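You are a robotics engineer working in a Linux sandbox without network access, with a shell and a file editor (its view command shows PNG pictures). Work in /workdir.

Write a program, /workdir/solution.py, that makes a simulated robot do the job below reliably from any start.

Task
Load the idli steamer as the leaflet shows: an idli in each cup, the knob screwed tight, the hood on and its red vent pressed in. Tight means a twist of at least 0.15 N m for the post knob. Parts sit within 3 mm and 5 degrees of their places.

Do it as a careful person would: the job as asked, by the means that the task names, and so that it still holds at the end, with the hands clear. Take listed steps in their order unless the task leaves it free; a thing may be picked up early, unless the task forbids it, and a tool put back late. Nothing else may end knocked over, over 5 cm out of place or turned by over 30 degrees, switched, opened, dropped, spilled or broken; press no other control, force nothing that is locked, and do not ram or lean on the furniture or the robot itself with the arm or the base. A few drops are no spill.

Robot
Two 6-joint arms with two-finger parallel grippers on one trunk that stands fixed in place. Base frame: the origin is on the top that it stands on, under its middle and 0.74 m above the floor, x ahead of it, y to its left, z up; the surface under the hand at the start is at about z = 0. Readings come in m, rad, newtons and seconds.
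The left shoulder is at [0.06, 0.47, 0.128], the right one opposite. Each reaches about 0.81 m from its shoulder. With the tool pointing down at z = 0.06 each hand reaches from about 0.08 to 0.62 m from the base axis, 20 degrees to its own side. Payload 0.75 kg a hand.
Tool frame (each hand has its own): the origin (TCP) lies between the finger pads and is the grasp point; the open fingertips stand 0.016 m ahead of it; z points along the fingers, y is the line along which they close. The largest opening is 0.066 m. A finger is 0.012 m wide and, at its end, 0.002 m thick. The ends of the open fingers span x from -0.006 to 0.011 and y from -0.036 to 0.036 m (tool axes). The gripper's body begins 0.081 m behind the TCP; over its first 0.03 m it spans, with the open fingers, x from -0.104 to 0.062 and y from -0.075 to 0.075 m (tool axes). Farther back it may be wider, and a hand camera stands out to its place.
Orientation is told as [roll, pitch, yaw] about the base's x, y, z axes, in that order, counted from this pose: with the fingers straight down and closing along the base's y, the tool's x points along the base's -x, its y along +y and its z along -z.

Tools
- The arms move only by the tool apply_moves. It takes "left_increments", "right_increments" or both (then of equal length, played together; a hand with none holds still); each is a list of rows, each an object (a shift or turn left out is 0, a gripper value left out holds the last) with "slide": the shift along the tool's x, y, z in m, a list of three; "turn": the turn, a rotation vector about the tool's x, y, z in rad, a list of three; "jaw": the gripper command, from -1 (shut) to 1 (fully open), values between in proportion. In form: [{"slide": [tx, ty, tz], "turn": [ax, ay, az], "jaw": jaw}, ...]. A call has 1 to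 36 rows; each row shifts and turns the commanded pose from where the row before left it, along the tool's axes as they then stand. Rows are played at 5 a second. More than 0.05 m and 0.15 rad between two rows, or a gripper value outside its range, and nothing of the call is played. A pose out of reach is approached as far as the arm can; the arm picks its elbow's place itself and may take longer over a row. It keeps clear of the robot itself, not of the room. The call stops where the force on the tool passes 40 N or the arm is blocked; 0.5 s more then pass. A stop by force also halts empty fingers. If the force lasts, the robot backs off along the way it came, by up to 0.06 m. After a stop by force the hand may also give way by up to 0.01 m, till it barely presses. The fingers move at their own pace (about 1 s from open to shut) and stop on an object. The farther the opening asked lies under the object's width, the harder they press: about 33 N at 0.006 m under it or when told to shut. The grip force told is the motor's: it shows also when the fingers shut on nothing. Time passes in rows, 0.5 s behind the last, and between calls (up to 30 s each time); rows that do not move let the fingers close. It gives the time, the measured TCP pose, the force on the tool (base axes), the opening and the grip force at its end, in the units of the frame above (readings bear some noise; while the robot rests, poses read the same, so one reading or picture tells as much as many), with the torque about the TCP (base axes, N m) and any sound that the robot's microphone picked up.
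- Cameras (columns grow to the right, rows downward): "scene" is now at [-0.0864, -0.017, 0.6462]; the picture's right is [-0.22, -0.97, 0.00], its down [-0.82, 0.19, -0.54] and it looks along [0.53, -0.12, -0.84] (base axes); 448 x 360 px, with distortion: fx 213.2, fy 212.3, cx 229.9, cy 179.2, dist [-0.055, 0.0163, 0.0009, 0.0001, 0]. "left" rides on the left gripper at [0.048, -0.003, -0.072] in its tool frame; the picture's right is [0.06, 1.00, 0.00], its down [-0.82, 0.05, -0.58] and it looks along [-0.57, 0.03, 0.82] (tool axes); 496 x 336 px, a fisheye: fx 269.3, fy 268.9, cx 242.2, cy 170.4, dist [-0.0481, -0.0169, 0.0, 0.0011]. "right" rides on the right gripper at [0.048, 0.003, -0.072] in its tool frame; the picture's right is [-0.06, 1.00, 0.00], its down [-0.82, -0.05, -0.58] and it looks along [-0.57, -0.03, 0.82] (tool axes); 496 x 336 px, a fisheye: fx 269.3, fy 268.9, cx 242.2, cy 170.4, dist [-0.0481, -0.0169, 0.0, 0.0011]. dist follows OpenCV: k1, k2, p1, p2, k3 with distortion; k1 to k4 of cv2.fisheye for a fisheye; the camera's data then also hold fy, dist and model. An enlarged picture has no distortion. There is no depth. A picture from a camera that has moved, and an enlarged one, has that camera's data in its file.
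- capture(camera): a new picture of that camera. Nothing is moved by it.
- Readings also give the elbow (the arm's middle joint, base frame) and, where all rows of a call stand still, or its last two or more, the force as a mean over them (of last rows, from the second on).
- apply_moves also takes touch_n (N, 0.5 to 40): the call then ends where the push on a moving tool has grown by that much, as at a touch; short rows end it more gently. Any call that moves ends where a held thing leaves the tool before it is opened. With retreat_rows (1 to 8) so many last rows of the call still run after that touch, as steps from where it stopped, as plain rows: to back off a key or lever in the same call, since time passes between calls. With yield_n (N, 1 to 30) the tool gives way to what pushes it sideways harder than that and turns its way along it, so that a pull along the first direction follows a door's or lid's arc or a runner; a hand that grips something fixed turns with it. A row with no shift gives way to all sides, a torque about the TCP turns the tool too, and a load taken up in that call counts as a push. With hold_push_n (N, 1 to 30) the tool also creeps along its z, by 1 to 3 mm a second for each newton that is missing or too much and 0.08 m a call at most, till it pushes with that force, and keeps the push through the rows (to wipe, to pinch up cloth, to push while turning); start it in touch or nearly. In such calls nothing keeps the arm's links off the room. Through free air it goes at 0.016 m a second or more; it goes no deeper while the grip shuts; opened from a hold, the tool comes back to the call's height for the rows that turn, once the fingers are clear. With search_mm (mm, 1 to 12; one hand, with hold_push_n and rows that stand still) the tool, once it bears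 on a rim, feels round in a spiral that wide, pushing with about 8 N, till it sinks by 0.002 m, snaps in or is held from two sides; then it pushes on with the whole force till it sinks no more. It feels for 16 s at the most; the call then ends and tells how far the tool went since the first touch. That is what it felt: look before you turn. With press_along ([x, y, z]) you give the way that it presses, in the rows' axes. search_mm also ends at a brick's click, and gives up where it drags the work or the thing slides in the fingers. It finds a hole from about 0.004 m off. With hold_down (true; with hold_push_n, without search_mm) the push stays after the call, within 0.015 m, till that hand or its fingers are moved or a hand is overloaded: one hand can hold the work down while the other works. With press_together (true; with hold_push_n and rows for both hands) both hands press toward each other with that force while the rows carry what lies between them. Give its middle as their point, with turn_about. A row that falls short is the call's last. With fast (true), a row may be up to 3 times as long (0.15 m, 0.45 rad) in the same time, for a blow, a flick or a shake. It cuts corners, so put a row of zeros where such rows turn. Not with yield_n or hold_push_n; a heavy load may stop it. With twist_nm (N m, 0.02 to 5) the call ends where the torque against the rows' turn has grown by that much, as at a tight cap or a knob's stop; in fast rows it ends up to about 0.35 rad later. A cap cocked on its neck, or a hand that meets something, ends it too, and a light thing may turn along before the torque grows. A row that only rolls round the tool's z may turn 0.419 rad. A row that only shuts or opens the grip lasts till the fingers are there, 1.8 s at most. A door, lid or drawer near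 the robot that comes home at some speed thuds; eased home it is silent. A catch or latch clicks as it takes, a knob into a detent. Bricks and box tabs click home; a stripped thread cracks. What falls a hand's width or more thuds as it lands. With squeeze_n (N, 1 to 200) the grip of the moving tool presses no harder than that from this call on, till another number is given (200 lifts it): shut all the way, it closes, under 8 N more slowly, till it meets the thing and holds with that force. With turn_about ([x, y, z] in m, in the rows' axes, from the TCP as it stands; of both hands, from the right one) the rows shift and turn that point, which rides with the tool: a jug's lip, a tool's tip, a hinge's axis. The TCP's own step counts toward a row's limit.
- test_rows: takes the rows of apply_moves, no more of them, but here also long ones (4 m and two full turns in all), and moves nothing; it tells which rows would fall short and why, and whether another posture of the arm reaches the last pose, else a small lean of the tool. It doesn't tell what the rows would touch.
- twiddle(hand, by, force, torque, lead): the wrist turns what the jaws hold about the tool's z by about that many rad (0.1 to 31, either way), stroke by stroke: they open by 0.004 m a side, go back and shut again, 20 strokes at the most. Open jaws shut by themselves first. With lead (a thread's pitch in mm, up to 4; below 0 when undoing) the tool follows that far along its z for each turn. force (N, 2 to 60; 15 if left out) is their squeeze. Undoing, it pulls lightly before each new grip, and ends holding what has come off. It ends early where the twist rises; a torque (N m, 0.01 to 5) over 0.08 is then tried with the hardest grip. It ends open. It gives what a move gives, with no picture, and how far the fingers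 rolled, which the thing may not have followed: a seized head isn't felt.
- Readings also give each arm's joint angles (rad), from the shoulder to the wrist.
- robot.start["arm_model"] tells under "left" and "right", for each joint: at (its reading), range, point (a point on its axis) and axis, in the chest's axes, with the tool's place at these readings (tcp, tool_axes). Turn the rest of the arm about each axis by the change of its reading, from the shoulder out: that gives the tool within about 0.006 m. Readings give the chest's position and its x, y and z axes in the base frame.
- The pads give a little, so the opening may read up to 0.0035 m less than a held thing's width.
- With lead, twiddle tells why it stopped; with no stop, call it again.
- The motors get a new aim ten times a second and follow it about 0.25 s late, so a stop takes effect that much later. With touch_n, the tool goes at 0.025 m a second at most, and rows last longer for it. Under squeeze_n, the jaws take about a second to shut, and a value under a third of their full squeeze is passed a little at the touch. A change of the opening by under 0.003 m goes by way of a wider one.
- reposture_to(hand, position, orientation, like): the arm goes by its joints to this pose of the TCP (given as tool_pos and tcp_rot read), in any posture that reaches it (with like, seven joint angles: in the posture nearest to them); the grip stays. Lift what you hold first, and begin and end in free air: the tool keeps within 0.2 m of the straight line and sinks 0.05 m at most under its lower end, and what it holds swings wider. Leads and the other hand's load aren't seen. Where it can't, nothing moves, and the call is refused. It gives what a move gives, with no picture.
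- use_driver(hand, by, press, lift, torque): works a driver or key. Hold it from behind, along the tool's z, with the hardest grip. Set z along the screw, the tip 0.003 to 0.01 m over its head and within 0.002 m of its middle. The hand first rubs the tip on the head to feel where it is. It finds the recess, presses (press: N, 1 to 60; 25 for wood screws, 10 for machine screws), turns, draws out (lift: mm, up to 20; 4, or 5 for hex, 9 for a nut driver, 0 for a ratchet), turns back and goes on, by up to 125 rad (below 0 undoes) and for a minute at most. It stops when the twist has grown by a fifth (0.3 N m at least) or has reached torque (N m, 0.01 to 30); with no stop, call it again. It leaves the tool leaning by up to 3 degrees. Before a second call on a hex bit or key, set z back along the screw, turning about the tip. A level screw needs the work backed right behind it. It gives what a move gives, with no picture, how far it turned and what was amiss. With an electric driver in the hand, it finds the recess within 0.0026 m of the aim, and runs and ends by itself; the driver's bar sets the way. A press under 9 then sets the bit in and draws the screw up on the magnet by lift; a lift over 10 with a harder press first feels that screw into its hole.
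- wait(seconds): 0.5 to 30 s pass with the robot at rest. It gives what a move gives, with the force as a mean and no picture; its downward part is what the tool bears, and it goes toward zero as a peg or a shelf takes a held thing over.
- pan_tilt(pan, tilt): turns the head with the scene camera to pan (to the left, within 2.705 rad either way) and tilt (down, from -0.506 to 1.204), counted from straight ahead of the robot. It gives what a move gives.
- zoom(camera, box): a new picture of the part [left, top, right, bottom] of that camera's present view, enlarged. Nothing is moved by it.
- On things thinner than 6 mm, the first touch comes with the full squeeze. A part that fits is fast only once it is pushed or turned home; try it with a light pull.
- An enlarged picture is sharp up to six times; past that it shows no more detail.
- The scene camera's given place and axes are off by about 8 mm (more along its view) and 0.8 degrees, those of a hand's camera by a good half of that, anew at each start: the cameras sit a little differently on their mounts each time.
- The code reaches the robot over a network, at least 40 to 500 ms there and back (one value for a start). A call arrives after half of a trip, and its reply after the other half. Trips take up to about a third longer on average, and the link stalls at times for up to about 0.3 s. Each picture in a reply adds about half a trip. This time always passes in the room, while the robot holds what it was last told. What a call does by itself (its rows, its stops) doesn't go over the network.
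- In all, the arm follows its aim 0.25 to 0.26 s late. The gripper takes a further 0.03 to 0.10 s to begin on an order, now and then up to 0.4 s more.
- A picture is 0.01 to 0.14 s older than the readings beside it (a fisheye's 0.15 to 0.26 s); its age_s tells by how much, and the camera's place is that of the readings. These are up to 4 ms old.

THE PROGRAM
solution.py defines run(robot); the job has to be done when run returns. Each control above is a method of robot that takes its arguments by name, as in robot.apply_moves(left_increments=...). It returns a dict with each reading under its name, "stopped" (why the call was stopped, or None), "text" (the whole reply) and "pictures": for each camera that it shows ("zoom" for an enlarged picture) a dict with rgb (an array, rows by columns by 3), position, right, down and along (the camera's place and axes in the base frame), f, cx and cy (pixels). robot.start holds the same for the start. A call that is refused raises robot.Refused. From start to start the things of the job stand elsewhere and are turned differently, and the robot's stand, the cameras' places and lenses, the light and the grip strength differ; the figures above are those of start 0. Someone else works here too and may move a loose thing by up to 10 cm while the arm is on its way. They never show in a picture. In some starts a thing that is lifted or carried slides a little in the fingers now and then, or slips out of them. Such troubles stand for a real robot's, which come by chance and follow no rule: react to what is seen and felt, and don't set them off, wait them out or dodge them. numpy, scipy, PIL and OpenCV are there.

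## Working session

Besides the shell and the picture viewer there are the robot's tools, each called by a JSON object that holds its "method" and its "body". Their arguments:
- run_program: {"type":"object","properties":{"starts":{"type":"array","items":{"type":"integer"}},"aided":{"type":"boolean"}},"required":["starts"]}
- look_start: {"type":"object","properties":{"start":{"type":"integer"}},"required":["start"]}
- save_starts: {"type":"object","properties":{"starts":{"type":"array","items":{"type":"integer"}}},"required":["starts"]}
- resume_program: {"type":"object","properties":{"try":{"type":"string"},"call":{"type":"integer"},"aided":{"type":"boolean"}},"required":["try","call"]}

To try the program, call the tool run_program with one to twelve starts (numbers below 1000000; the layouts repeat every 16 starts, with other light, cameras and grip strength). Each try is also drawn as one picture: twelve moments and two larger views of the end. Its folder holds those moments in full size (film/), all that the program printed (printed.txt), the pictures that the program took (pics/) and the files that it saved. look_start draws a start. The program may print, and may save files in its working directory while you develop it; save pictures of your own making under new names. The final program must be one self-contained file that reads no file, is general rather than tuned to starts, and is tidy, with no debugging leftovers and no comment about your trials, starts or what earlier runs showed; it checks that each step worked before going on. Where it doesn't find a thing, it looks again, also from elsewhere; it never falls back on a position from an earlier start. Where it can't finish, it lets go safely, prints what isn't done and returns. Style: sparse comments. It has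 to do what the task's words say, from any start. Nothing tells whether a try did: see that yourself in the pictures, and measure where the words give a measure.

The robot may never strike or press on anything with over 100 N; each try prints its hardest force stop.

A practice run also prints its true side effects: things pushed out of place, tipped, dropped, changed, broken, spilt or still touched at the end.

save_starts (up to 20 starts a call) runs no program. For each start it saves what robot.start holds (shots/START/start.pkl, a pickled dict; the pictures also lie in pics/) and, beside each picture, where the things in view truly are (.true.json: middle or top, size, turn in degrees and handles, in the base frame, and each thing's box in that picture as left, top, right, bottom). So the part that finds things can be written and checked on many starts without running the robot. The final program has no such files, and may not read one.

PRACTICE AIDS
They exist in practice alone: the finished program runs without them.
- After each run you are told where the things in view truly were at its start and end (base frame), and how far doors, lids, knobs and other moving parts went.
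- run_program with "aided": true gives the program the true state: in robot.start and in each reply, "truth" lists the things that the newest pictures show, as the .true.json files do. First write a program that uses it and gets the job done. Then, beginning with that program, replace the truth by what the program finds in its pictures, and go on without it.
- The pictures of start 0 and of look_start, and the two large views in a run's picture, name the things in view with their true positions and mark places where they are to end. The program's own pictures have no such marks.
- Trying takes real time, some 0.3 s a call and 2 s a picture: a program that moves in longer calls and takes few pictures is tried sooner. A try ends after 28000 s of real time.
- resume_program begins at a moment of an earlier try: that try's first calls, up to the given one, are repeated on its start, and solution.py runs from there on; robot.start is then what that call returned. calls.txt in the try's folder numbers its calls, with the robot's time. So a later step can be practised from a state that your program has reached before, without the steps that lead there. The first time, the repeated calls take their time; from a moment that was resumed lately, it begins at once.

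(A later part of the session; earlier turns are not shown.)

```bash
cd /workdir && cat src/p3_vision.py
```

```text
# ------------------------------------------------------------------ vision

def stated_pose(picture):
    T = shift(*picture['position'])
    u, _, v = np.linalg.svd(np.c_[picture['right'], picture['down'], picture['along']])
    T[:3, :3] = u @ v
    return T


class Cam:
    def __init__(self, picture, pose):
        self.pose, self.model, self.k = pose, picture.get('model'), picture.get('dist')
        self.f = np.array([picture['f'], picture.get('fy', picture['f'])])
        self.centre = np.array([picture['cx'], picture['cy']])
        self.rgb = cv2.GaussianBlur(picture['rgb'].astype(np.float32), (0, 0), .7)
        self.size = np.array(self.rgb.shape[1::-1])
        self.blind = np.ones(self.rgb.shape[:2], np.uint8)
        self.blind[3:-3, 3:-3] = 0
        if self.model == 'fisheye':
            self.blind[norm(np.indices(self.size).T - self.centre) > 235] = 1

    def project(self, X):
        C = (np.asarray(X) - self.pose[:3, 3]) @ self.pose[:3, :3]
        if self.model == 'fisheye':
            r = norm(C[..., :2]) + 1e-12
            t = np.minimum(np.arctan2(r, C[..., 2]), 1.45)
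            xy = C[..., :2] * (t * np.polyval([*self.k[::-1], 1], t * t) / r)[..., None]
        else:
            xy = C[..., :2] / np.maximum(C[..., 2:], .02 * norm(C)[..., None])
            if self.model == 'radial':
                k1, k2, p1, p2, k3 = self.k
                r2 = (xy ** 2).sum(-1, keepdims=True)
                xy = xy * (np.polyval([k3, k2, k1, 1], r2) + 2 * (xy * [p2, p1]).sum(-1, keepdims=True)) + r2 * [p2, p1]
        return xy * self.f + self.centre

    def read(self, uv):
        """Colours at the pixels uv, and whether each can be trusted."""
        flat = uv.reshape(-1, 2).astype(np.float32)
        grid = np.resize(flat, (len(flat) // 512 + 1, 512, 2))
        rgb = cv2.remap(self.rgb, grid, None, cv2.INTER_LINEAR, borderMode=cv2.BORDER_REPLICATE)
        x, y = np.moveaxis(np.clip(uv + .5, 0, self.size - 1).astype(int), -1, 0)
        return rgb.reshape(-1, 3)[:len(flat)].reshape(uv.shape[:-1] + (3,)), self.blind[y, x] == 0

    def cover(self, X, rim=.0012):
        """Marks the outline of the points X as not to be used."""
        hull = cv2.convexHull(self.project(X).round().astype(np.int32))
        cv2.fillPoly(self.blind, [hull], 1)
        cv2.polylines(self.blind, [hull], True, 1, int(2 * rim * self.f[0] / norm(X.mean(0) - self.pose[:3, 3])) + 3)

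    def box(self, X):
        """The part of the picture to enlarge for the points X; None if that is most of it."""
        uv = np.clip(self.project(X), 0, self.size)
        middle, half = (uv.min(0) + uv.max(0)) / 2, max(np.ptp(uv, axis=0).max() / 2, 45)
        if half > 150:
            return None
        middle = np.clip(middle, half, self.size - half)
        return [int(v) for v in np.r_[middle - half, middle + half]]


def tint(rgb, colour):
    """How well each pixel fits a named colour, from 0 to 1."""
    a, b = np.moveaxis(np.diff(np.log(rgb + 4), axis=-1), -1, 0)
    if colour == 'green':
        return ramp(a, .03, .2) * ramp(b, -.03, -.18)
    if colour == 'orange':
        return ramp(a + b, -.55, -.85) * ramp(a, -.2, -.33) * ramp(b, -.12, -.28)
    if colour == 'red':
        return ramp(a, -.35, -.55) * ramp(b - .5 * a, -.1, .1)
    if colour == 'white':
        return ramp(a, -.2, -.13) * ramp(a, .14, .08) * ramp(rgb.max(-1), 35, 60)
    if colour == 'dark':
        return ramp(rgb.max(-1), 95, 60)
    return np.ones_like(a)


def likeness(cam, kind, places, blur):
    """How much the picture looks as if the part stood upright at each of the places."""
    view = unit(places + kind.middle - cam.pose[:3, 3])
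    across = unit(np.cross(view, [0, 1e-6, 1]))
    ring = circle(28)
    out = ring[:, :1] * across[:, None] + ring[:, 1:2] * np.cross(view, across)[:, None]
    radius, height = kind.rings[(norm(out[..., :2])[..., None] * kind.rings[:, 0] + out[..., 2:] * kind.rings[:, 1]).argmax(-1)].transpose(2, 0, 1)
    rim = places[:, None] + np.dstack([unit(out[..., :2]) * radius[..., None], height])
    (inner, seen), (outer, also) = (cam.read(cam.project(rim + out * side * blur)) for side in (-1, 1))
    seen &= also
    own = tint(inner, kind.shape.colour)
    if kind is CAKE:
        core = cam.read(cam.project((rim + rim.mean(1, keepdims=True)) / 2))[0]
        score = tint(core, 'white') * (.5 + .5 * own) * ramp(norm(np.log((inner + 20) / (outer + 20))), .02, .16)
        score *= ramp(np.median(core.mean(-1), 1) / (np.median(outer.mean(-1), 1) + 1), .6, .85)[:, None]
    else:
        score = own - tint(outer, kind.shape.colour)
    return (score * seen).sum(1) / np.maximum(seen.sum(1), 14)


def grid(middle, half, pitch):
    x, y = np.meshgrid(*[np.arange(-h, h + 1e-9, p) for h, p in zip(np.broadcast_to(half, 2), np.broadcast_to(pitch, 2))])
    return np.c_[x.ravel(), y.ravel(), np.zeros(x.size)] + middle


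def seek(cam, kind, middle, half, count=1, allowed=None):
    """The best few (score, place) for the part within half of middle, at middle's height."""
    places = grid(middle, half, 1.3 * kind.blur)
    rgb, seen = cam.read(cam.project(places[:, None] + .5 * kind.hull[-24::6] + .5 * kind.hull[-24:].mean(0)))
    if kind is not DISH:
        places = places[((tint(rgb, kind.shape.colour) * seen).sum(1) > .5 * np.maximum(seen.sum(1), 1))]
    if allowed is not None:
        places = places[allowed(places)]
    found = []
    score = likeness(cam, kind, places, 1.3 * kind.blur) if len(places) else np.zeros(0)
    while len(found) < count and (score > .2).any():
        near = grid(places[score.argmax()], kind.blur, kind.blur / 3)
        fine = likeness(cam, kind, near, kind.blur) + likeness(cam, kind, near, kind.blur / 2)
        found.append((fine.max() / 2, near[fine.argmax()]))
        score[norm(places - found[-1][1]) < 1.5 * kind.rings[:, 0].max()] = 0
    return sorted(found, key=lambda f: -f[0])


def mould_pose(cam, place):
    """The mould at place, turned so that its cups lie under the three lobes in the picture."""
    ring = circle(72)
    rgb, seen = cam.read(cam.project(place + np.multiply.outer([.066, .069, .072], ring) + [0, 0, .0104]))
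    share = tint(rgb, 'orange')
    share = ((share - share[seen].mean()) * seen).sum(0) if seen.any() else np.zeros(72)
    return shift(*place) @ turn('z', np.angle(-share @ (ring[:, 0] + 1j * ring[:, 1]) ** 3) / 3)


def measure(cam, shape, T, reach, others):
    """Seeks each edge of the shape along its normal in the picture, up to reach pixels away."""
    eye = cam.pose[:3, 3]
    X, tangent, out, rim = shape.outline(put(inv(T), eye))
    uv = cam.project(put(T, X))
    k = cam.read(uv)[1] & (rim | (reach < 5 and shape.colour != 'white'))
    for other, U in others:
        k[k] = ~other.hides(put(inv(U) @ T, X[k]), put(inv(U), eye))
    X, tangent, out, rim, uv = X[k], tangent[k], out[k], rim[k], uv[k]
    along = unit(cam.project(put(T, X + tangent * 1e-4)) - uv)
    normal = along[:, ::-1] * [1, -1]
    normal *= np.where(((cam.project(put(T, X + out * 1e-4)) - uv) * normal).sum(1) < 0, -1, 1)[:, None]
    s = np.arange(-reach - 3, reach + 4)
    rgb, seen = cam.read(uv[:, None, None] + s[:, None, None] * normal[:, None, None] + np.c_[[-1.2, 0, 1.2]] * along[:, None, None])
    rgb, own = rgb.mean(2), tint(rgb.mean(2), shape.colour)
    change, hue = rgb[:, 2:] - rgb[:, :-2], unit(rgb[:, 1:-1])
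    if shape.colour == 'green':     # about as bright as the table: a change of colour counts for more than one of shade
        change = 2 * change - 1.4 * hue * (change * hue).sum(-1, keepdims=True)
    slope = norm(change)
    before, peak, after = slope[:, 1:-3], slope[:, 2:-2], slope[:, 3:-1]
    contrast = peak / (rgb[:, 3:-3].mean(2) + 30)
    inner, outer = own[:, :-6], own[:, 6:]
    if shape.glossy:                # its flanks mirror what is round them
        inner, outer = np.maximum(inner, .4), np.where(rim[:, None], outer, np.maximum(outer, .4))
    apart = 1.05 - outer if reach >= 5 and shape.colour != 'white' else 1.3 - .3 * outer
    score = (np.sqrt(contrast) * (peak >= before) * (peak > after) * (contrast > .012) * seen[:, 3:-3, 1]
             * inner * np.where(rim[:, None], apart, outer) * np.exp(-.8 * (s[3:-3] / reach) ** 2))
    best = np.arange(len(X)), score.argmax(1)
    offset = s[3:-3][best[1]] + .5 * (before - after)[best] / np.minimum((before - 2 * peak + after)[best], -1e-6)
    weight = np.minimum(1, contrast[best] / .08) * (score[best] > .04)
    return cam, X, normal, uv + normal * np.where(weight > 0, offset, 9)[:, None], weight, rim


def narrowing(cam, place, doubt):
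    """Search widths in pixels for a pose that may be off by doubt."""
    first = np.clip(doubt * cam.f[0] / norm(place - cam.pose[:3, 3]), 4, 40)
    return np.geomspace(first, 2 if cam.f[0] < 400 else 3, 7).round().astype(int)


class Fit:
    """The pose T at which the shape's edges lie on those in the pictures.

    prior: how far it may be from the first guess, along and about the axes of pivot. share: the part of
    its silhouette that was found. strength: the same, with faint edges counting less. information: how
    firmly the pictures fix the pose.
    """

    def __init__(self, cams, shape, T, reaches, prior, others=(), pivot=EYE):
        guess, stiff, back = T @ pivot, np.diag(1 / np.square(prior)), inv(pivot)
        for reach in reaches:
            self.marks = [measure(cam, shape, T, reach, others) for cam in cams]
            weight = np.concatenate([m[4] for m in self.marks]) / max(1, reach / 3) ** 2
            for scale in reach / np.array([2, 3, 4, 4]):
                r = self.misfit(T)
                J = np.array([(self.misfit(T @ pivot @ step(d * 1e-5) @ back) - r) / 1e-5 for d in np.eye(6)]).T
                w = weight / (1 + (r / scale) ** 2) ** 2
                self.information = J.T @ (J * w[:, None])
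                pull = J.T @ (w * r) + stiff @ gap(inv(guess) @ T @ pivot)
                T = T @ pivot @ step(-np.linalg.solve(self.information + stiff, pull)) @ back
        rim = np.concatenate([m[5] for m in self.marks])
        self.T, self.count = T, rim.sum()
        found = (np.abs(self.misfit(T)) < .6 * reaches[-1]) * rim / max(self.count, 12)
        self.share, self.strength = found.sum(), found @ np.concatenate([m[4] for m in self.marks])
        self.good = self.share > (.7 if shape.glossy or shape.colour == 'white' else .55)

    def misfit(self, T):
        return np.concatenate([((cam.project(put(T, X)) - goal) * normal).sum(1) for cam, X, normal, goal, _, _ in self.marks])
```

```bash
cd /workdir && cat src/p4_arm.py src/p5_plan.py
```

```text
# --------------------------------------------------------------------- arm

class Trouble(Exception):
    pass


SLIDING = np.array([2.2, 7.5, 6.3, 3.5, 3., 2.5]) * MM     # how far a moving joint trails its command
STICKING = np.array([6., 11., 9., 7.5, 8., 6.5]) * MM      # how far the command must lead to start it
STIFFNESS = np.array([43, 265, 227, 10, 37, 10.4])         # N m for each rad that it trails
SUBSETS = [list(c) for n in range(1, 7) for c in itertools.combinations(range(6), n)]
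OPEN = .066


class Arm:
    """One arm, driven joint by joint with its friction and sag made up for.

    error holds the joints' zero errors, the misplacement of the arm's foot and that of its camera.
    """

    def __init__(self, robot, side):
        self.robot, self.side = robot, side
        self.foot = shift(*SHOULDER[side])
        self.error = np.zeros(18)
        self.read(robot.start)
        self.mount = inv(self.foot @ forward(self.q)) @ stated_pose(robot.start['pictures'][side])
        self.command, self.bias = self.q.copy(), np.zeros(6)
        self.load = self.grip = None
        self.heard, self.fault = [], None

    def read(self, reply):
        self.reply = reply
        self.width = reply[self.side + '_width']
        q = np.delete(reply[self.side + '_joint angles'], 2) * ([-1, 1, 1, -1, 1, -1] if self.side == 'left' else 1)
        T = shift(*reply[self.side + '_tool_pos'])
        T[:3, :3] = Rotation.from_euler('xyz', reply[self.side + '_tcp_rot']).as_matrix()
        other = inverse(inv(self.foot) @ T @ DOWN)
        self.q = (q + other) / 2 if np.abs(other - q).max() < .02 else q

    def tool(self, q=None, error=None):
        error = self.error if error is None else error
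        return self.foot @ step(error[6:12]) @ forward((self.q if q is None else q) + error[:6])

    def lens(self, error=None):
        return self.mount @ step((self.error if error is None else error)[12:])

    def joints(self, T):
        return inverse(inv(self.foot @ step(self.error[6:12])) @ T) - self.error[:6]

    def call(self, rows, **options):
        """False where the rows were stopped or fell short; the command is then what the joints read."""
        self.read(self.robot.apply_moves(**{self.side + '_increments': rows}, **options))
        text = self.reply['text']
        self.heard += [word for word in ('snap', 'pop', 'crack') if word in text.partition('heard:')[2].split('\n')[0]]
        self.fault = self.reply['stopped'] or 'out of reach' in text and 'out of reach'
        if self.fault:
            self.command, self.bias = self.q.copy(), np.zeros(6)
        return not self.fault

    def play(self, commands, **options):
        for part in np.split(commands, range(36, len(commands), 36)):
            T = forward(np.vstack([self.command, part]))
            if not self.call([{'slide': d[:3].tolist(), 'turn': d[3:].tolist()} for d in gap(inv(T[:-1]) @ T[1:])], **options):
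                return False
            self.command = part[-1]
        return True

    def follow(self, path, free=True, **options):
        """Runs through the joint readings in path, a row each. free: nothing is touched on the way."""
        way, turned, last, commands = np.zeros(6), self.q.copy(), self.q, []
        for q in path:
            now = np.where(np.abs(q - last) > 4e-4, np.sign(q - last), way)
            turned = np.where(now != way, last, turned)
            way, last = now, np.where(np.abs(q - last) > 4e-4, q, last)
            commands.append(q + self.bias + SLIDING * way)
        if not self.play(np.array(commands), **options):
            return False
        lead = self.command - self.q
        if free:
            slid = np.abs(path[-1] - turned) > .008
            self.bias = np.where(slid, .2 * self.bias + .8 * (lead - SLIDING * way),
                                 np.clip(self.bias, lead - STICKING, lead + STICKING))
        return True

    def paced(self, path, speed):
        """Rows along a joint path that ease in and out."""
        T = forward(path)
        spin = np.arccos(np.clip(((T[1:, :3, :3] * T[:-1, :3, :3]).sum((1, 2)) - 1) / 2, -1, 1))
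        rate = min(.55, 4 * speed + .1)
        cost = np.max([norm(np.diff(T[:, :3, 3], axis=0)) / speed, spin / rate,
                       np.abs(np.diff(path, axis=0)).max(1) / (1.6 * rate)], 0)
        along = np.r_[0, np.cumsum(cost + 1e-9)]
        ease = min(4, int(along[-1] * 5))
        pace = np.convolve(np.ones(int(np.ceil(along[-1] * 5))), np.ones(ease + 1))
        at = np.cumsum(pace) / pace.sum() * along[-1]
        return np.array([np.interp(at, along, column) for column in path.T]).T

    def straight(self, *goals):
        """Joint paths of straight moves from here through the goals."""
        poses = [self.tool(), *goals]
        return [self.joints(between(A, B, np.linspace(0, 1, 12))) for A, B in zip(poses, poses[1:])]

    def slide(self, *goals, speed=.06, **options):
        legs = self.straight(*goals)
        if not all(smooth(leg) for leg in legs):
            raise Trouble('a straight move is out of reach')
        return self.follow(np.vstack([self.paced(leg, speed) for leg in legs]), **options)

    def settle(self, goal, point, slack, tries=7):
        """Nudges single joints till the tool's point and axes are within slack (across, up, angle) of goal."""
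        weight = 1 / np.repeat(slack, [2, 1, 3])

        def miss(q):
            T = self.tool(q)
            return weight * np.r_[put(goal, point) - put(T, point), gap(goal @ inv(T))[3:]]

        for attempt in range(tries):
            e = miss(self.q)
            if norm(e) < 1 + .08 * attempt:
                return True
            J = np.array([(e - miss(self.q + d * 1e-4)) / 1e-4 for d in np.eye(6)]).T
            options = []
            for some in SUBSETS:
                A, d = J[:, some], np.zeros(6)
                d[some] = np.linalg.solve(A.T @ A + 2e3 * np.eye(len(some)), A.T @ e)
                d = np.sign(d) * np.clip(np.abs(d), STICKING - SLIDING, .025)
                options.append((np.sum((J @ d - e) ** 2) + np.sum((A * .0015) ** 2), d))
            d = min(options, key=lambda option: option[0])[1]
            before, way = self.q, np.sign(d)
            if not self.play(np.tile(before + d + self.bias + SLIDING * way, (2, 1))):
                return False
            slid = (self.q - before) * way > .0015
            lead = self.command - self.q - SLIDING * way
            self.bias = np.clip(np.where(slid, .3 * self.bias + .7 * lead, self.bias + .002 * way),
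                                self.bias - .006, self.bias + .006)
        return norm(miss(self.q)) < 1.6

    def press(self, force):
        """Bears straight down from where the tool is, with that force and no other."""
        rise = (self.tool(self.q + 1e-4 * np.eye(6))[:, 2, 3] - self.tool()[2, 3]) / 1e-4
        goal = self.q + self.bias - force * rise / STIFFNESS
        return self.play(self.command + np.outer([.4, .8, 1], goal - self.command))

    def roll(self, angle, pace, **options):
        """Turns the last joint alone, by at most pace a row."""
        rows = int(abs(angle) / pace) + 1
        return self.play(self.command + np.outer(np.arange(1, rows + 1) * angle / rows, np.eye(6)[5]), **options)

    def jaws(self, width, **options):
        return self.call([{'jaw': float(np.clip(2 * width / OPEN - 1, -1, 1))}, {}], **options)

    def picture(self, points=None):
        """A picture from this hand, enlarged round the given points."""
        pose = self.tool() @ self.lens()
        wide = Cam(self.robot.start['pictures'][self.side], pose)
        box = None if points is None else wide.box(points)
        if box is None:
            cam = Cam(self.robot.capture(camera=self.side)['pictures'][self.side], pose)
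        else:
            cam = Cam(self.robot.zoom(camera=self.side, box=box)['pictures']['zoom'], pose)
        for finger in finger_hulls(self.width):
            cam.cover(put(self.tool(), finger))
        return cam


def smooth(path):
    return bool(np.isfinite(path).all() and np.abs(np.diff(path, axis=0)).max() < .7
                and (path > LOW + [0, 0, .3, 0, .08, 0]).all() and (path < HIGH).all())


# ---------------------------------------------------------------- clearance

def block(near, far, pitch=9):
    """Points on the faces between two rectangles, each given as (x0, x1, y0, y1, z) in mm."""
    near, far = np.array(near, float), np.array(far, float)
    size = np.abs([max(near[1] - near[0], far[1] - far[0]), max(near[3] - near[2], far[3] - far[2]), far[4] - near[4]])
    u = np.stack(np.meshgrid(*[np.linspace(0, 1, int(s / pitch) + 2) for s in size]), -1).reshape(-1, 3)
    u = u[((u == 0) | (u == 1)).any(1)]
    r = near + u[:, 2:] * (far - near)
    return np.c_[r[:, 0] + u[:, 0] * (r[:, 1] - r[:, 0]), r[:, 2] + u[:, 1] * (r[:, 3] - r[:, 2]), r[:, 4]] * MM


FINGER = np.vstack([block((-5, 5, 0, 1.5, 16), (-10, 8, 1.5, 7.5, 1), 5), block((-12, 10, 2, 10, -6), (-27, 20, 5, 25, -45), 12),
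                    block((-22, 20, 5, 25, -57), (-20, 20, 5, 25, -68), 14)])
BODY = np.vstack([block((-17, 17, -75, 75, -70), (-19, 19, -75, 75, -92), 12), block((-31, 31, -35, 35, -88), (-40, 16, -20, 20, -130), 14),
                  block((30, 42, -3, 3, -79), (30, 42, -3, 3, -85)),
                  put(shift(.048, 0, -.072) @ turn('y', rad(-35)), block((-7, 7, -7, 7, 2), (-7, 7, -7, 7, -14))),
                  put(shift(-.0825, 0, -.1046) @ turn('y', rad(25)), block((-21, 21, -21, 21, 0), (-21, 21, -21, 21, -23), 11)),
                  block((-62, -45, -12, 12, -112), (-62, -45, -12, 12, -128), 12)])
FIXTURES = [(0, 0, .055, .05), (0, 0, .035, 1.)] + [
    column for x, y, _ in SHOULDER.values() for column in ((x, y, .1, .02), (x, y, .065, .15), (x - .11, y, .07, .075))]
BARRED = [(0, 0, .066)] + [(x, y, .129) for x, y, _ in SHOULDER.values()]      # the robot keeps its open fingers out of these
LEAFLET_LEAN, LEAFLET_HEIGHT = rad(26), .27


def finger_points(width):
    side = FINGER + [.003, width / 2, 0]
    return side, side * [1, -1, 1]


def finger_hulls(width):
    side = block((-5, 5, 0, 1.5, 16), (-30, 21, 7, 30, -56), 6) + [.003, width / 2, 0]
    return side, side * [1, -1, 1]


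class Space:
    """What the arms must keep clear of: upright columns (x, y, radius, top) and leaning leaflets (x, y0, y1)."""

    def __init__(self, columns, leaflets):
        self.columns, self.leaflets = np.array(FIXTURES + list(columns), float), leaflets

    def distance(self, X, reach):
        """How far each point is from the nearest obstacle; exact up to reach."""
        x, y, z = X.reshape(-1, 3).T.astype(np.float32)
        d = z + .002
        for x0, y0, y1 in self.leaflets:
            k = np.flatnonzero(x > x0 - reach)
            face = (x0 - x[k]) * np.cos(LEAFLET_LEAN) + z[k] * np.sin(LEAFLET_LEAN)
            d[k] = np.minimum(d[k], outside(outside(face, z[k] - LEAFLET_HEIGHT), np.maximum(y0 - y[k], y[k] - y1)))
        index, ceiling = np.arange(len(d)), np.inf
        for cx, cy, r, top in sorted(self.columns.tolist(), key=lambda column: -column[3]):
            if top < ceiling - .015:
                ceiling, k = top, np.flatnonzero(z < top + reach)
                x, y, z, index = x[k], y[k], z[k], index[k]
            k = np.flatnonzero((np.abs(x - cx) < r + reach) & (np.abs(y - cy) < r + reach))
            d[index[k]] = np.minimum(d[index[k]], outside(np.hypot(x[k] - cx, y[k] - cy) - r, z[k] - top))
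        return d.reshape(X.shape[:-1])

    def margin(self, arm, q, width, least=0., load=None):
        """Clearance of each posture, as a share of the room that its tightest point should have."""
        tool = arm.tool(q)
        points = np.vstack([*finger_points(width), BODY] + ([] if load is None else [load]))
        wanted = np.maximum(np.clip(.002 + .11 * (.016 - points[:, 2]), .002, .012), least)
        share = (self.distance(put(tool, points), .025) / wanted).min(-1)
        sides = put(tool, [[0, .045, -.02], [0, -.045, -.02]])[..., :2]
        for x, y, r in BARRED:
            share = np.minimum(share, (norm(sides - [x, y]).min(-1) - r) / .004)
        wrist = put(tool, [[0, 0, -.145], [0, 0, -.17], [0, 0, -.2]])
        fore = put(arm.foot @ elbow(q), np.outer(np.linspace(.1, .28, 7), [1, 0, 0]))
        return np.minimum(share, ((self.distance(np.concatenate([wrist, fore], -2), .07) - .036) / .018).min(-1))

    def cost(self, arm, poses, width):
        """poses: for each candidate the tool poses that it passes through."""
        q = arm.joints(poses)
        cost = strain(q).max(-1)
        cost[~(np.abs(np.diff(q, axis=-2)).max((-1, -2)) < 1.2)] = np.inf
        fit = np.isfinite(cost)
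        if fit.any():
            share = self.margin(arm, q[fit].reshape(-1, 6), width).reshape(fit.sum(), -1).min(-1)
            cost[fit] += np.where(share > .3, 3 / np.clip(share, .3, 1.6) ** 2 - 3 / 1.6 ** 2, np.inf)
        return cost

    def climb(self, arm, P, height, width, load):
        """Two joint paths from P to that height: straight up, then drawn in and tipped if the arm is too short."""
        top = next((T for T in shift(0, 0, np.linspace(max(height - P[2, 3], 0), 0, 6)) @ P if np.isfinite(strain(arm.joints(T)))), P)
        first, short = arm.joints(between(P, top, np.linspace(0, 1, 12))), height - top[2, 3]
        toward = unit((P[:3, 3] - arm.foot[:3, 3]) * [1, 1, 0])
        options = [(.3, first[-1:])]
        for inward, tip in itertools.product((0, .06, .12), (0, .25, .5)) if short > .01 else ():
            T = step([0, 0, 0, *np.cross(toward, [0, 0, tip])]) @ top
            T[:3, 3] = top[:3, 3] - inward * toward + [0, 0, short]
            leg = arm.joints(between(top, T, np.linspace(0, 1, 8)))
            if smooth(leg) and np.isfinite(strain(leg[-1])):
                options.append((min(self.margin(arm, leg, width, .008, load).min(), 1) - inward - .3 * tip, leg))
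        return first, max(options, key=lambda option: option[0])[1]

    def route(self, arm, goal, width, load=None):
        """Joint paths up, across and down to goal, as low as there is room for."""
        start, best = arm.tool(), (0, None)
        for height in np.arange(min(start[2, 3], goal[2, 3], .42), .43, .025):
            (rise, leave), (sink, arrive) = (self.climb(arm, P, height, width, load) for P in (start, goal))
            for across in crossings(arm, leave[-1], arrive[-1], height):
                legs = [leg for leg in (rise, leave, across, arrive[::-1], sink[::-1]) if not np.ptp(leg, axis=0).max() < 1e-3]
                if all(map(smooth, legs)):
                    share = self.margin(arm, across, width, .015, load)
                    # The ends may be tighter than is asked of the way between them.
                    near = [np.clip(s + 12 * norm(arm.tool(across)[:, :3, 3] - P[:3, 3]) + .6 * norm(across - q), .05, 1)
                            for s, P, q in ((.8 * share[0], start, rise[0]), (.8 * share[-1], goal, sink[0]))]
                    score = (share / np.minimum(*near)).min()
                    if score >= 1:
                        return legs
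                    best = max(best, (score, legs), key=lambda option: option[0])
        if best[0] < .55:
            raise Trouble('no clear way for the %s arm' % arm.side)
        return best[1]


def outside(a, b):
    return np.sqrt(np.maximum(a, 0) ** 2 + np.maximum(b, 0) ** 2) + np.minimum(np.maximum(a, b), 0)


def crossings(arm, q0, q1, height):
    """Ways from one posture to another: swinging round the shoulder, joint by joint, and drawn in on the way."""
    u = np.linspace(0, 1, 25)[:, None]
    ends = []
    for T in arm.tool(np.array([q0, q1])):
        x, y, z = T[:3, 3] - arm.foot[:3, 3]
        yaw, tilt, roll = Rotation.from_matrix((T @ DOWN)[:3, :3]).as_euler('ZYX')
        ends.append(np.array([np.arctan2(y, x), np.hypot(x, y), z, wrap(yaw - np.arctan2(y, x)), tilt, roll]))
    for inward in (0, .08, .16):
        az, r, z, yaw, tilt, roll = (ends[0] + u * (ends[1] - ends[0])).T
        arc = np.minimum(1, 1.6 * np.sin(np.pi * u[:, 0])) * (inward > 0)
        r, z = np.maximum(r - inward * arc, np.minimum(r, .24)), z + arc * np.maximum(height - arm.foot[2, 3] - z, 0)
        yield arm.joints(arm.foot @ turn('z', az) @ shift(r, 0, z) @ turn('z', yaw) @ turn('y', tilt) @ turn('x', roll) @ DOWN)
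        if not inward:
            yield q0 + u * (q1 - q0)
```

```bash
cd /workdir && cat src/p6_job.py
```

```text
# ------------------------------------------------- knowing where things are

class Thing:
    def __init__(self, kind, T):
        self.kind, self.T = kind, T
        self.aboard = self.home = kind is DISH      # it lies on the steamer; it sits there as it should
        self.missing, self.failed, self.bearing = False, [], None

    @property
    def place(self):
        return self.T[:3, 3]

    def hull(self, pad=0.):
        hull = self.kind.hull
        if self.kind is MOULD:
            hull = np.vstack([hull * [1.09, 1.09, 1], hull * [.85, .85, 0], circle(24) * .0144 + [0, 0, HUB * MM]])
        return put(self.T, hull + pad * unit(hull * [1, 1, 0]))

    def columns(self, pad=0.):
        if lean(self.T) > .3:
            X = self.hull()
            return [(*X.mean(0)[:2], norm(X - X.mean(0)).max() + pad, X[:, 2].max() + pad)]
        return [(*put(self.T, [x, y, top / 2])[:2], r + pad, self.T[2, 3] + top + pad) for x, y, r, top in self.kind.columns]


AREA = np.array([.27, -.13, 0]), np.array([.36, .51])
PARK = {'left': shift(.3, .42, .3) @ DOWN, 'right': shift(.3, -.47, .3) @ DOWN}
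ARM_ERROR = np.r_[[.04] * 6, [.005] * 3, [.01] * 3, [.006] * 3, [.008] * 3]
HEAD_ERROR = np.r_[.008, .008, .012, [.014] * 3]
THIRD, PLAY = 2 * np.pi / 3, rad(8)
COUNT = {MOULD: 3, HOOD: 1, KNOB: 1, VENT: 1, CAKE: 9}
ANYWHERE = (.03, .03, .03, .08, .08, .2)


class World:
    """The arms, the things on the table and the cameras' calibration."""

    def __init__(self, robot):
        self.robot = robot
        self.left, self.right = self.arms = Arm(robot, 'left'), Arm(robot, 'right')
        self.things, self.leaflets, self.sightings, self.marks = [], [], [], []
        self.head, self.head_error = None, np.zeros(6)
        self.clutter, self.phantoms, self.bare = [], [], np.zeros((0, 3))
        self.tiers, self.calibrated, self.pad = [], False, 0.

    def all(self, kind, aboard=None):
        return [t for t in self.things if t.kind is kind and aboard in (None, t.aboard)]

    def one(self, kind):
        return next(iter(self.all(kind)), None)

    def space(self, *without, extra=()):
        skip = [*without, *(arm.load for arm in self.arms)]
        return Space([c for t in [*self.things, *extra] if t not in skip and not t.missing for c in t.columns(self.pad)] + self.clutter,
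                     [(x - self.pad, y0 - self.pad, y1 + self.pad) for x, y0, y1 in self.leaflets])

    def move_steamer(self, part, T):
        """Brings the part to T and the steamer with it; a mould may tilt and turn a little by itself."""
        yaw = wrap(heading(T) - heading(self.one(DISH).T), THIRD) if part.kind is MOULD else 0
        moved = shift(*put(T, part.kind.middle)) @ turn('z', yaw * (abs(yaw) > PLAY)) @ shift(*-put(part.T, part.kind.middle))
        own, floor = T @ inv(part.T), part.place[2] - .003
        for thing in self.things:
            if thing.aboard:
                carried = part.kind is MOULD and thing.kind in (MOULD, CAKE) and thing.place[2] > floor
                thing.T = (own if carried else moved) @ thing.T

    def go(self, arm, goal, speed=.16):
        load = None
        if arm.load:
            load = put(arm.grip, np.vstack([circle(12 + int(r * 400)) * r + [x, y, -.008] for x, y, r, _ in arm.load.kind.columns]))
        legs = self.space().route(arm, goal, arm.width, load)
        if legs and not arm.follow(np.vstack([arm.paced(leg, speed) for leg in legs])):
            raise Trouble('the %s arm was stopped: %s' % (arm.side, arm.fault))

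    def park(self, arm):
        if norm(arm.tool()[:3, 3] - PARK[arm.side][:3, 3]) > .06:
            if not self.things and arm.tool()[2, 3] < .29:
                arm.follow(arm.paced(arm.q - np.outer([0, .17], [0, 1, 0, 0, 0, 0]), .15))
            self.go(arm, PARK[arm.side])

    def overview(self):
        """The whole work area from the head, pieced together from enlarged pictures."""
        if self.head is None:
            self.robot.pan_tilt(pan=-.08, tilt=1.02)
            picture = self.robot.capture(camera='scene')['pictures']['scene']
            self.head = Cam(picture, stated_pose(picture))
        corners = np.array([AREA[0] + [*(AREA[1] * s), 0] for s in itertools.product((-1, 1), (-1, 1))] + [[.58, 0, .19]])
        uv = np.clip(self.head.project(corners), 3, self.head.size - 3)
        edge = np.ptp(uv, axis=0) / (3, 2)
        zoom = 3.4
        whole = dict(f=self.head.f[0] * zoom, rgb=np.zeros((*((np.ptp(uv, axis=0)[::-1] + 24) * zoom).astype(int), 3), np.uint8))
        whole['cx'], whole['cy'] = (self.head.centre - uv.min(0) + 12) * zoom
        for cell in itertools.product(range(3), range(2)):
            low = uv.min(0) + edge * cell
            tile = self.robot.zoom(camera='scene', box=[int(v) for v in np.r_[low - 2, low + edge + 2]])['pictures']['zoom']
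            k = whole['f'] / tile['f']
            warp = np.array([[k, 0, whole['cx'] - k * tile['cx']], [0, k, whole['cy'] - k * tile['cy']]])
            cv2.warpAffine(tile['rgb'], warp, whole['rgb'].shape[1::-1], whole['rgb'], cv2.INTER_LINEAR, cv2.BORDER_TRANSPARENT)
        return Cam(whole, self.head.pose @ step(self.head_error))

    def check_steamer(self):
        """Makes sure from the head that nobody has moved the steamer."""
        dish = self.one(DISH)
        picture = self.robot.zoom(camera='scene', box=self.head.box(dish.hull(.02)))['pictures']['zoom']
        score = likeness(Cam(picture, self.head.pose @ step(self.head_error)), DISH, grid(dish.place, .004, .004), .005).max()
        if score < .2:
            raise Trouble('the steamer is not where it was')

    def find_leaflets(self, cam):
        """The leaflets stand behind the things, each on a long edge between table and paper."""
        x, y = np.arange(self.one(DISH).place[0] + .1, .75, .002), np.arange(-.66, .66, .004)
        rgb, seen = cam.read(cam.project(np.stack(np.broadcast_arrays(x[:, None], y, 0.), -1)))
        table = np.median(np.log(cam.read(cam.project(grid([.2, 0, 0], .15, .01)))[0] + 4), 0)
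        colour = np.log(rgb + 4) - table
        pale = colour[..., 2] - colour[..., 0]
        paper = cv2.blur(ramp(pale, .1, .2) * ramp(colour[..., 1], -.1, .05) * seen, (5, 1))
        wood = cv2.blur(ramp(np.abs(pale), .16, .08) * seen, (5, 1))
        edge = np.roll(paper, -2, 0) * np.roll(wood, 4, 0)
        edge[:4] = edge[-8:] = 0
        self.leaflets = []
        for _ in range(2):
            row = cv2.blur(edge, (1, 3)).sum(1).argmax()
            on = cv2.blur(paper[row + 1:row + 6].max(0)[None], (9, 1))[0] > .5
            runs = [r for r in np.split(np.arange(len(y)), np.flatnonzero(np.diff(on)) + 1) if on[r[0]]]
            run = max(runs, key=lambda r: edge[row, r].sum(), default=[])
            if edge[row, run].sum() > 10:
                self.leaflets.append((x[row], y[run[0]], y[run[-1]] if y[run[-1]] < .3 else .8))
                edge[:, max(run[0] - 5, 0):run[-1] + 5] = 0

    def vacant(self, places, radius, *without):
        """Whether something that wide can stand at each of the places."""
        free = np.ones(len(places), bool)
        for x, y, r, _ in self.space(*without).columns:
            free &= norm(places[:, :2] - [x, y]) > r - self.pad + radius
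        for x, y0, y1 in self.leaflets:
            free &= (places[:, 0] < x - radius) | (places[:, 1] < y0 - .12) | (places[:, 1] > y1 + radius)
        return free

    def detect(self, cam, kind, middle, half, count):
        """Poses of up to count things of that kind that stand free on the table."""
        loose = [t for t in self.things if (kind is DISH if t.aboard else t.kind in (kind, CAKE, KNOB, VENT))]
        found, others = [], [(t.kind.shape, t.T) for t in self.things if t.kind in (DISH, MOULD) and t not in loose and not t.missing]
        radius = .7 * kind.columns[0, 2]
        for score, place in seek(cam, kind, middle, half, 2 * count + 1, lambda places: self.vacant(places, radius, *loose)):
            T = mould_pose(cam, place) if kind is MOULD else shift(*place)
            prior = ANYWHERE if self.pad and kind in (DISH, MOULD) else (.01, .01, .004, .02, .02, .2)
            stack = [(MOULD.shape, T @ inv(self.one(DISH).T) @ t.T) for t in self.tiers if kind is DISH]
            fit = Fit([cam], kind.shape, T, [6, 4, 2] if kind in (DISH, MOULD) else [3, 2], prior, others + stack)
            worth = (score + fit.share) / 2
            if kind is HOOD:
                worth = (worth + Fit([cam], GLASS, fit.T, [6, 3, 2], (.004, .004, .004, .01, .01, 1), others).share) / 2
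            if score > .3 and worth > .42:
                found.append((worth, fit))
        return [fit for _, fit in sorted(found, key=lambda f: -f[0])[:count]]

    def find_steamer(self, cam):
        dish = self.one(DISH)
        for fit in self.detect(cam, DISH, *((dish.place * [1, 1, 0], .13) if dish else AREA), 1):
            T = shift(*fit.T[:2, 3])
            if dish is None:
                dish = Thing(DISH, T)
                self.things.append(dish)
                self.note('head', np.zeros(6), dish, cam, fit)
            elif self.calibrated and norm(T[:2, 3] - dish.place[:2]) > .012:
                self.move_steamer(dish, T)
                self.calibrated = bool(self.tiers)
                for top in self.tiers[-1:]:
                    self.move_steamer(top, top.T @ turn('z', wrap(heading(mould_pose(cam, top.place)) - heading(top.T), THIRD)))
            dish.bearing = unit(put(inv(cam.pose), fit.T[:3, 3]))

    def survey(self):
        """Looks over the table from the head and brings the things on it up to date."""
        for arm in self.arms:
            self.park(arm)
        cam, self.clutter = self.overview(), []
        self.find_steamer(cam)
        for kind in COUNT:
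            if kind is HOOD and not self.leaflets and self.one(DISH):
                self.find_leaflets(cam)
            if kind is KNOB:
                self.mask(cam)
            wanted = COUNT[kind] - len(self.all(kind, aboard=True))
            fits = self.detect(cam, kind, *AREA, wanted + 1) if wanted else []
            fits = [fit for fit in fits if all(k is not kind or norm(fit.T[:2, 3] - p[:2]) > .015 for k, p in self.phantoms)]
            for thing, fit in self.match(kind, cam, fits):
                thing.bearing = unit(put(inv(cam.pose), fit.T[:3, 3]))
                if kind is MOULD and self.pad:
                    self.note('head', np.zeros(6), thing, cam, fit)
        self.map_table(cam)

    def map_table(self, cam):
        """Finds how much bare table lies round each place, and the small things that are no parts."""
        pitch = .003
        places = grid(*AREA, pitch)
        places = places.reshape(-1, len(np.unique(places[:, 0])), 3)
        light = np.log(cam.read(cam.project(places))[0] + 4)
        hue, shade = np.diff(light), light.mean(-1)
        odd = norm(cv2.blur(hue - np.median(hue[norm(places - [.2, 0, 0]) < .2], 0), (3, 3))) > .1
        odd |= np.abs(shade - cv2.GaussianBlur(shade, (0, 0), 2)) > .13
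        odd = cv2.morphologyEx(odd.astype(np.uint8), cv2.MORPH_OPEN, np.ones((2, 2)))
        room = cv2.distanceTransform(1 - odd, cv2.DIST_L2, 5) * pitch
        self.bare = np.dstack([places[..., :2], room])[::7, ::7].reshape(-1, 3)
        count, blobs = cv2.connectedComponents(odd)
        for X in (places[blobs == i] for i in range(1, count)):
            middle, radius = X.mean(0), norm(X - X.mean(0)).max()
            if len(X) > 40 and radius < .04 and self.vacant(middle[None], .018)[0]:
                self.clutter.append((*middle[:2], radius, .022))

    def mask(self, cam):
        """Blanks out the steamer and the hood's knob."""
        for thing in [t for t in self.things if t.aboard or t.kind is HOOD and not t.missing]:
            cam.cover(thing.hull())
            if thing.kind is DISH:
                cam.cover(put(thing.T, np.vstack([circle(8) * .006, circle(8) * .004 + [0, 0, STUD_TOP * MM]])), 0)

    def match(self, kind, cam, fits):
        """Hands each pose found to the thing known there, else to a missing or a new one, else to one whose place is empty."""
        free, pairs = [t for t in self.all(kind, aboard=False) if all(t is not arm.load for arm in self.arms)], []

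        def claim(thing, fit):
            way = norm(thing.place - fit.T[:3, 3])
            if thing.missing or way < .025:
                return way + thing.missing
            return way + (3 if cam.read(cam.project(thing.hull(.005)))[1].all() else np.inf)

        for fit in sorted(fits, key=lambda fit: min([claim(t, fit) for t in free] + [1])):
            thing = min(free, key=lambda t: claim(t, fit), default=None)
            cost = claim(thing, fit) if thing else np.inf
            if cost > 3 and len(self.all(kind)) < COUNT[kind]:
                thing = Thing(kind, fit.T)
                self.things.append(thing)
            elif cost < 3.13:
                free.remove(thing)
            else:
                continue
            thing.T, thing.missing = shift(*fit.T[:2, 3], 0) @ turn('z', heading(fit.T)), False
            pairs.append((thing, fit))
        return pairs

    def note(self, who, q, thing, cam, fit):
        """Keeps a sighting of the dish or a mould on the table for the calibration."""
        if thing not in self.marks:
            self.marks.append(thing)
        spread = 2 * inv(fit.information + np.eye(6)) + np.diag(np.square([4e-4] * 3 + [.002] * 3))
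        self.sightings.append((who, q, self.marks.index(thing), inv(fit.T) @ cam.pose, np.linalg.cholesky(inv(spread)).T))

    def solve(self):
        """Finds the errors of both arms and of the head that best explain the sightings."""
        who, q, mark, seen, root = map(np.array, zip(*self.sightings))
        start = np.array([[*t.place[:2], heading(t.T)] for t in self.marks]).ravel()

        def residuals(x):
            eyes, marks = np.tile(self.head.pose @ step(x[36:42]), (len(who), 1, 1)), x[42:].reshape(-1, 3)
            poses = (shift(marks[:, 0], marks[:, 1]) @ turn('z', marks[:, 2]))[mark]
            for arm, error in zip(self.arms, (x[:18], x[18:36])):
                own, fingers = who == arm.side, (who == arm.side) & (mark < 0)
                eyes[own] = arm.tool(q[own], error) @ arm.lens(error)
                poses[fingers] = arm.tool(q[fingers], error)
            r = (root @ gap(seen @ inv(eyes) @ poses)[..., None]).ravel()
            return np.r_[r / (1 + (r / 2.5) ** 2) ** .25, x[:42] / np.r_[ARM_ERROR, ARM_ERROR, HEAD_ERROR], (x[42:] - start) / .1]

        result = least_squares(residuals, np.r_[self.left.error, self.right.error, self.head_error, start], x_scale=.01, max_nfev=15)
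        self.left.error, self.right.error, self.head_error = np.split(result.x[:42], [18, 36])
        for thing, (x, y, yaw) in zip(self.marks, result.x[42:].reshape(-1, 3)):
            thing.T = shift(x, y) @ turn('z', yaw)
        return result.fun[:6 * len(who)].reshape(-1, 6)

    def view(self, arm, point, yaw, tilt, near=.2):
        """Brings the hand's camera as near to the point as is safe, from a side counted from the arm's own."""
        toward = point - arm.foot[:3, 3]
        reach = np.arange(near, .42, .02)
        poses = (shift(*point) @ hand(np.arctan2(toward[1], toward[0]) + rad(yaw), rad(tilt))
                 @ shift(-.048 + .276 * reach, 0, .072 - .961 * reach))
        space, stay = self.space(), np.stack([poses, poses], 1)
        good = np.flatnonzero(np.maximum(space.cost(arm, stay, OPEN), space.cost(arm, stay, 0)) < 2)
        if len(good):
            self.go(arm, poses[good[0]])
        return len(good) > 0

    def find_fingers(self, arm, cams):
        """Where the fingers are in the hand's pictures tells how its camera sits."""
        shape, lens = fingers_shape(arm.width), arm.lens()
        for cam in cams:
            cam.pose, cam.blind = lens, Cam(self.robot.start['pictures'][arm.side], lens).blind
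        X, _, out, _ = shape.outline(lens[:3, 3])
        moves = np.array(list(itertools.product(np.arange(-14, 15, 1.), repeat=3)))[::3, None] * MM
        dark = cv2.GaussianBlur(np.mean([tint(cam.rgb, 'dark') for cam in cams], 0) ** 2, (0, 0), 1.5)
        inner, outer = (dark[tuple(np.clip(cams[0].project(X[::3] + out[::3] * side + moves), 0, cams[0].size - 1).astype(int).T[::-1])]
                        for side in (-.0012, .0012))
        fit = Fit(cams, shape, shift(*moves[(inner - outer).sum(0).argmax(), 0]), [6, 4, 3, 2, 2], [.004] * 3 + [.006] * 3)
        if fit.share > .4:
            spread = 8 * inv(fit.information + np.eye(6)) + np.diag(np.square([1e-4] * 3 + [.004] * 3))
            self.sightings.append((arm.side, np.zeros(6), -1, inv(fit.T) @ lens, np.linalg.cholesky(inv(spread)).T))
        return fit

    def study(self, arm, cam, first):
        """Fits the dish and the moulds in one picture of a hand and updates the calibration."""
        for thing in sorted(self.marks, key=lambda t: t is not first):
            cam.pose = arm.tool() @ arm.lens()
            if cam.read(cam.project(thing.hull()))[1].mean() < .45 or norm(thing.place - cam.pose[:3, 3]) > .45:
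                continue
            guess = thing.T
            if sum(s[0] == arm.side for s in self.sightings) < 6:
                found = seek(cam, thing.kind, thing.place, .06 if thing is first else .03)
                guess = shift(*found[0][1] - thing.place) @ guess if found else guess
            others = [(t.kind.shape, t.T) for t in self.marks if t is not thing]
            fit = Fit([cam], thing.kind.shape, guess, [9, 7, 5, 4, 3, 2, 2], ANYWHERE, others)
            if fit.share > .6 and fit.count > 40:
                self.note(arm.side, arm.q, thing, cam, fit)
                if thing is first:
                    self.solve()

    def find_post(self, cams):
        """How the three-sided post is turned."""
        dish = self.one(DISH)
        centred = shift(*dish.place)
        for cam in cams:
            cam.pose = inv(Fit([cam], DISH.shape, centred, [7, 5, 4, 3, 2, 2], (.01, .01, .01, .02, .02, .001)).T) @ cam.pose
        fits = [Fit(cams, POST, turn('z', yaw), [3, 2, 2], [1e-4] * 3 + [.001, .001, .3]) for yaw in rad(np.arange(0, 120, 10))]
        best = max(fits, key=lambda fit: fit.share)
        dish.T = centred @ turn('z', wrap(heading(best.T), THIRD))

    def tour(self, arm, views):
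        shots = []
        for thing, yaw, tilt in views:
            self.pad = .02 if sum(s[0] == arm.side for s in self.sightings) > 2 else .04
            if self.view(arm, thing.place + [0, 0, .025], yaw, tilt):
                cam = arm.picture()
                shots.append((thing, arm.q, cam))
                self.study(arm, cam, thing)
        if sum(s[0] == arm.side for s in self.sightings) < 4:
            raise Trouble('the %s hand saw too little to check its camera' % arm.side)
        self.find_fingers(arm, [copy.copy(cam) for _, _, cam in shots])
        self.solve()
        self.park(arm)
        return shots

    def calibrate(self):
        """Both hands look at the dish and the moulds from several sides."""
        for arm in self.arms:
            self.park(arm)
        self.things, self.sightings, self.marks, self.pad = [], [], [], .02
        self.survey()
        if len(self.marks) < 4:
            raise Trouble('the dish and the three moulds were not all found')
        dish = self.one(DISH)
        near, middle, far = sorted(self.all(MOULD), key=lambda t: norm(t.place - SHOULDER['right']))
        self.tour(self.left, ((far, 0, 20), (middle, 45, 0), (middle, -35, 35), (near, 30, 35), (near, -40, 5)))
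        shots = self.tour(self.right, ((near, -30, 35), (middle, 0, 35), (near, 35, 10), (dish, 40, 30), (dish, 0, 0),
                                       (dish, -60, 10), (dish, -25, 40), (dish, 110, -15)))
        known, self.pad = [(t.T, t.bearing) for t in self.marks], 0.
        self.survey()
        if any(norm(t.bearing - bearing) > .007 for t, (_, bearing) in zip(self.marks, known)):
            raise Trouble('something was moved while the cameras were checked')
        for thing, (T, _) in zip(self.marks, known):
            thing.T = T
        for _, q, cam in shots:
            cam.pose = self.right.tool(q) @ self.right.lens()
        self.find_post([cam for thing, _, cam in shots if thing is dish])
        self.calibrated = True
```

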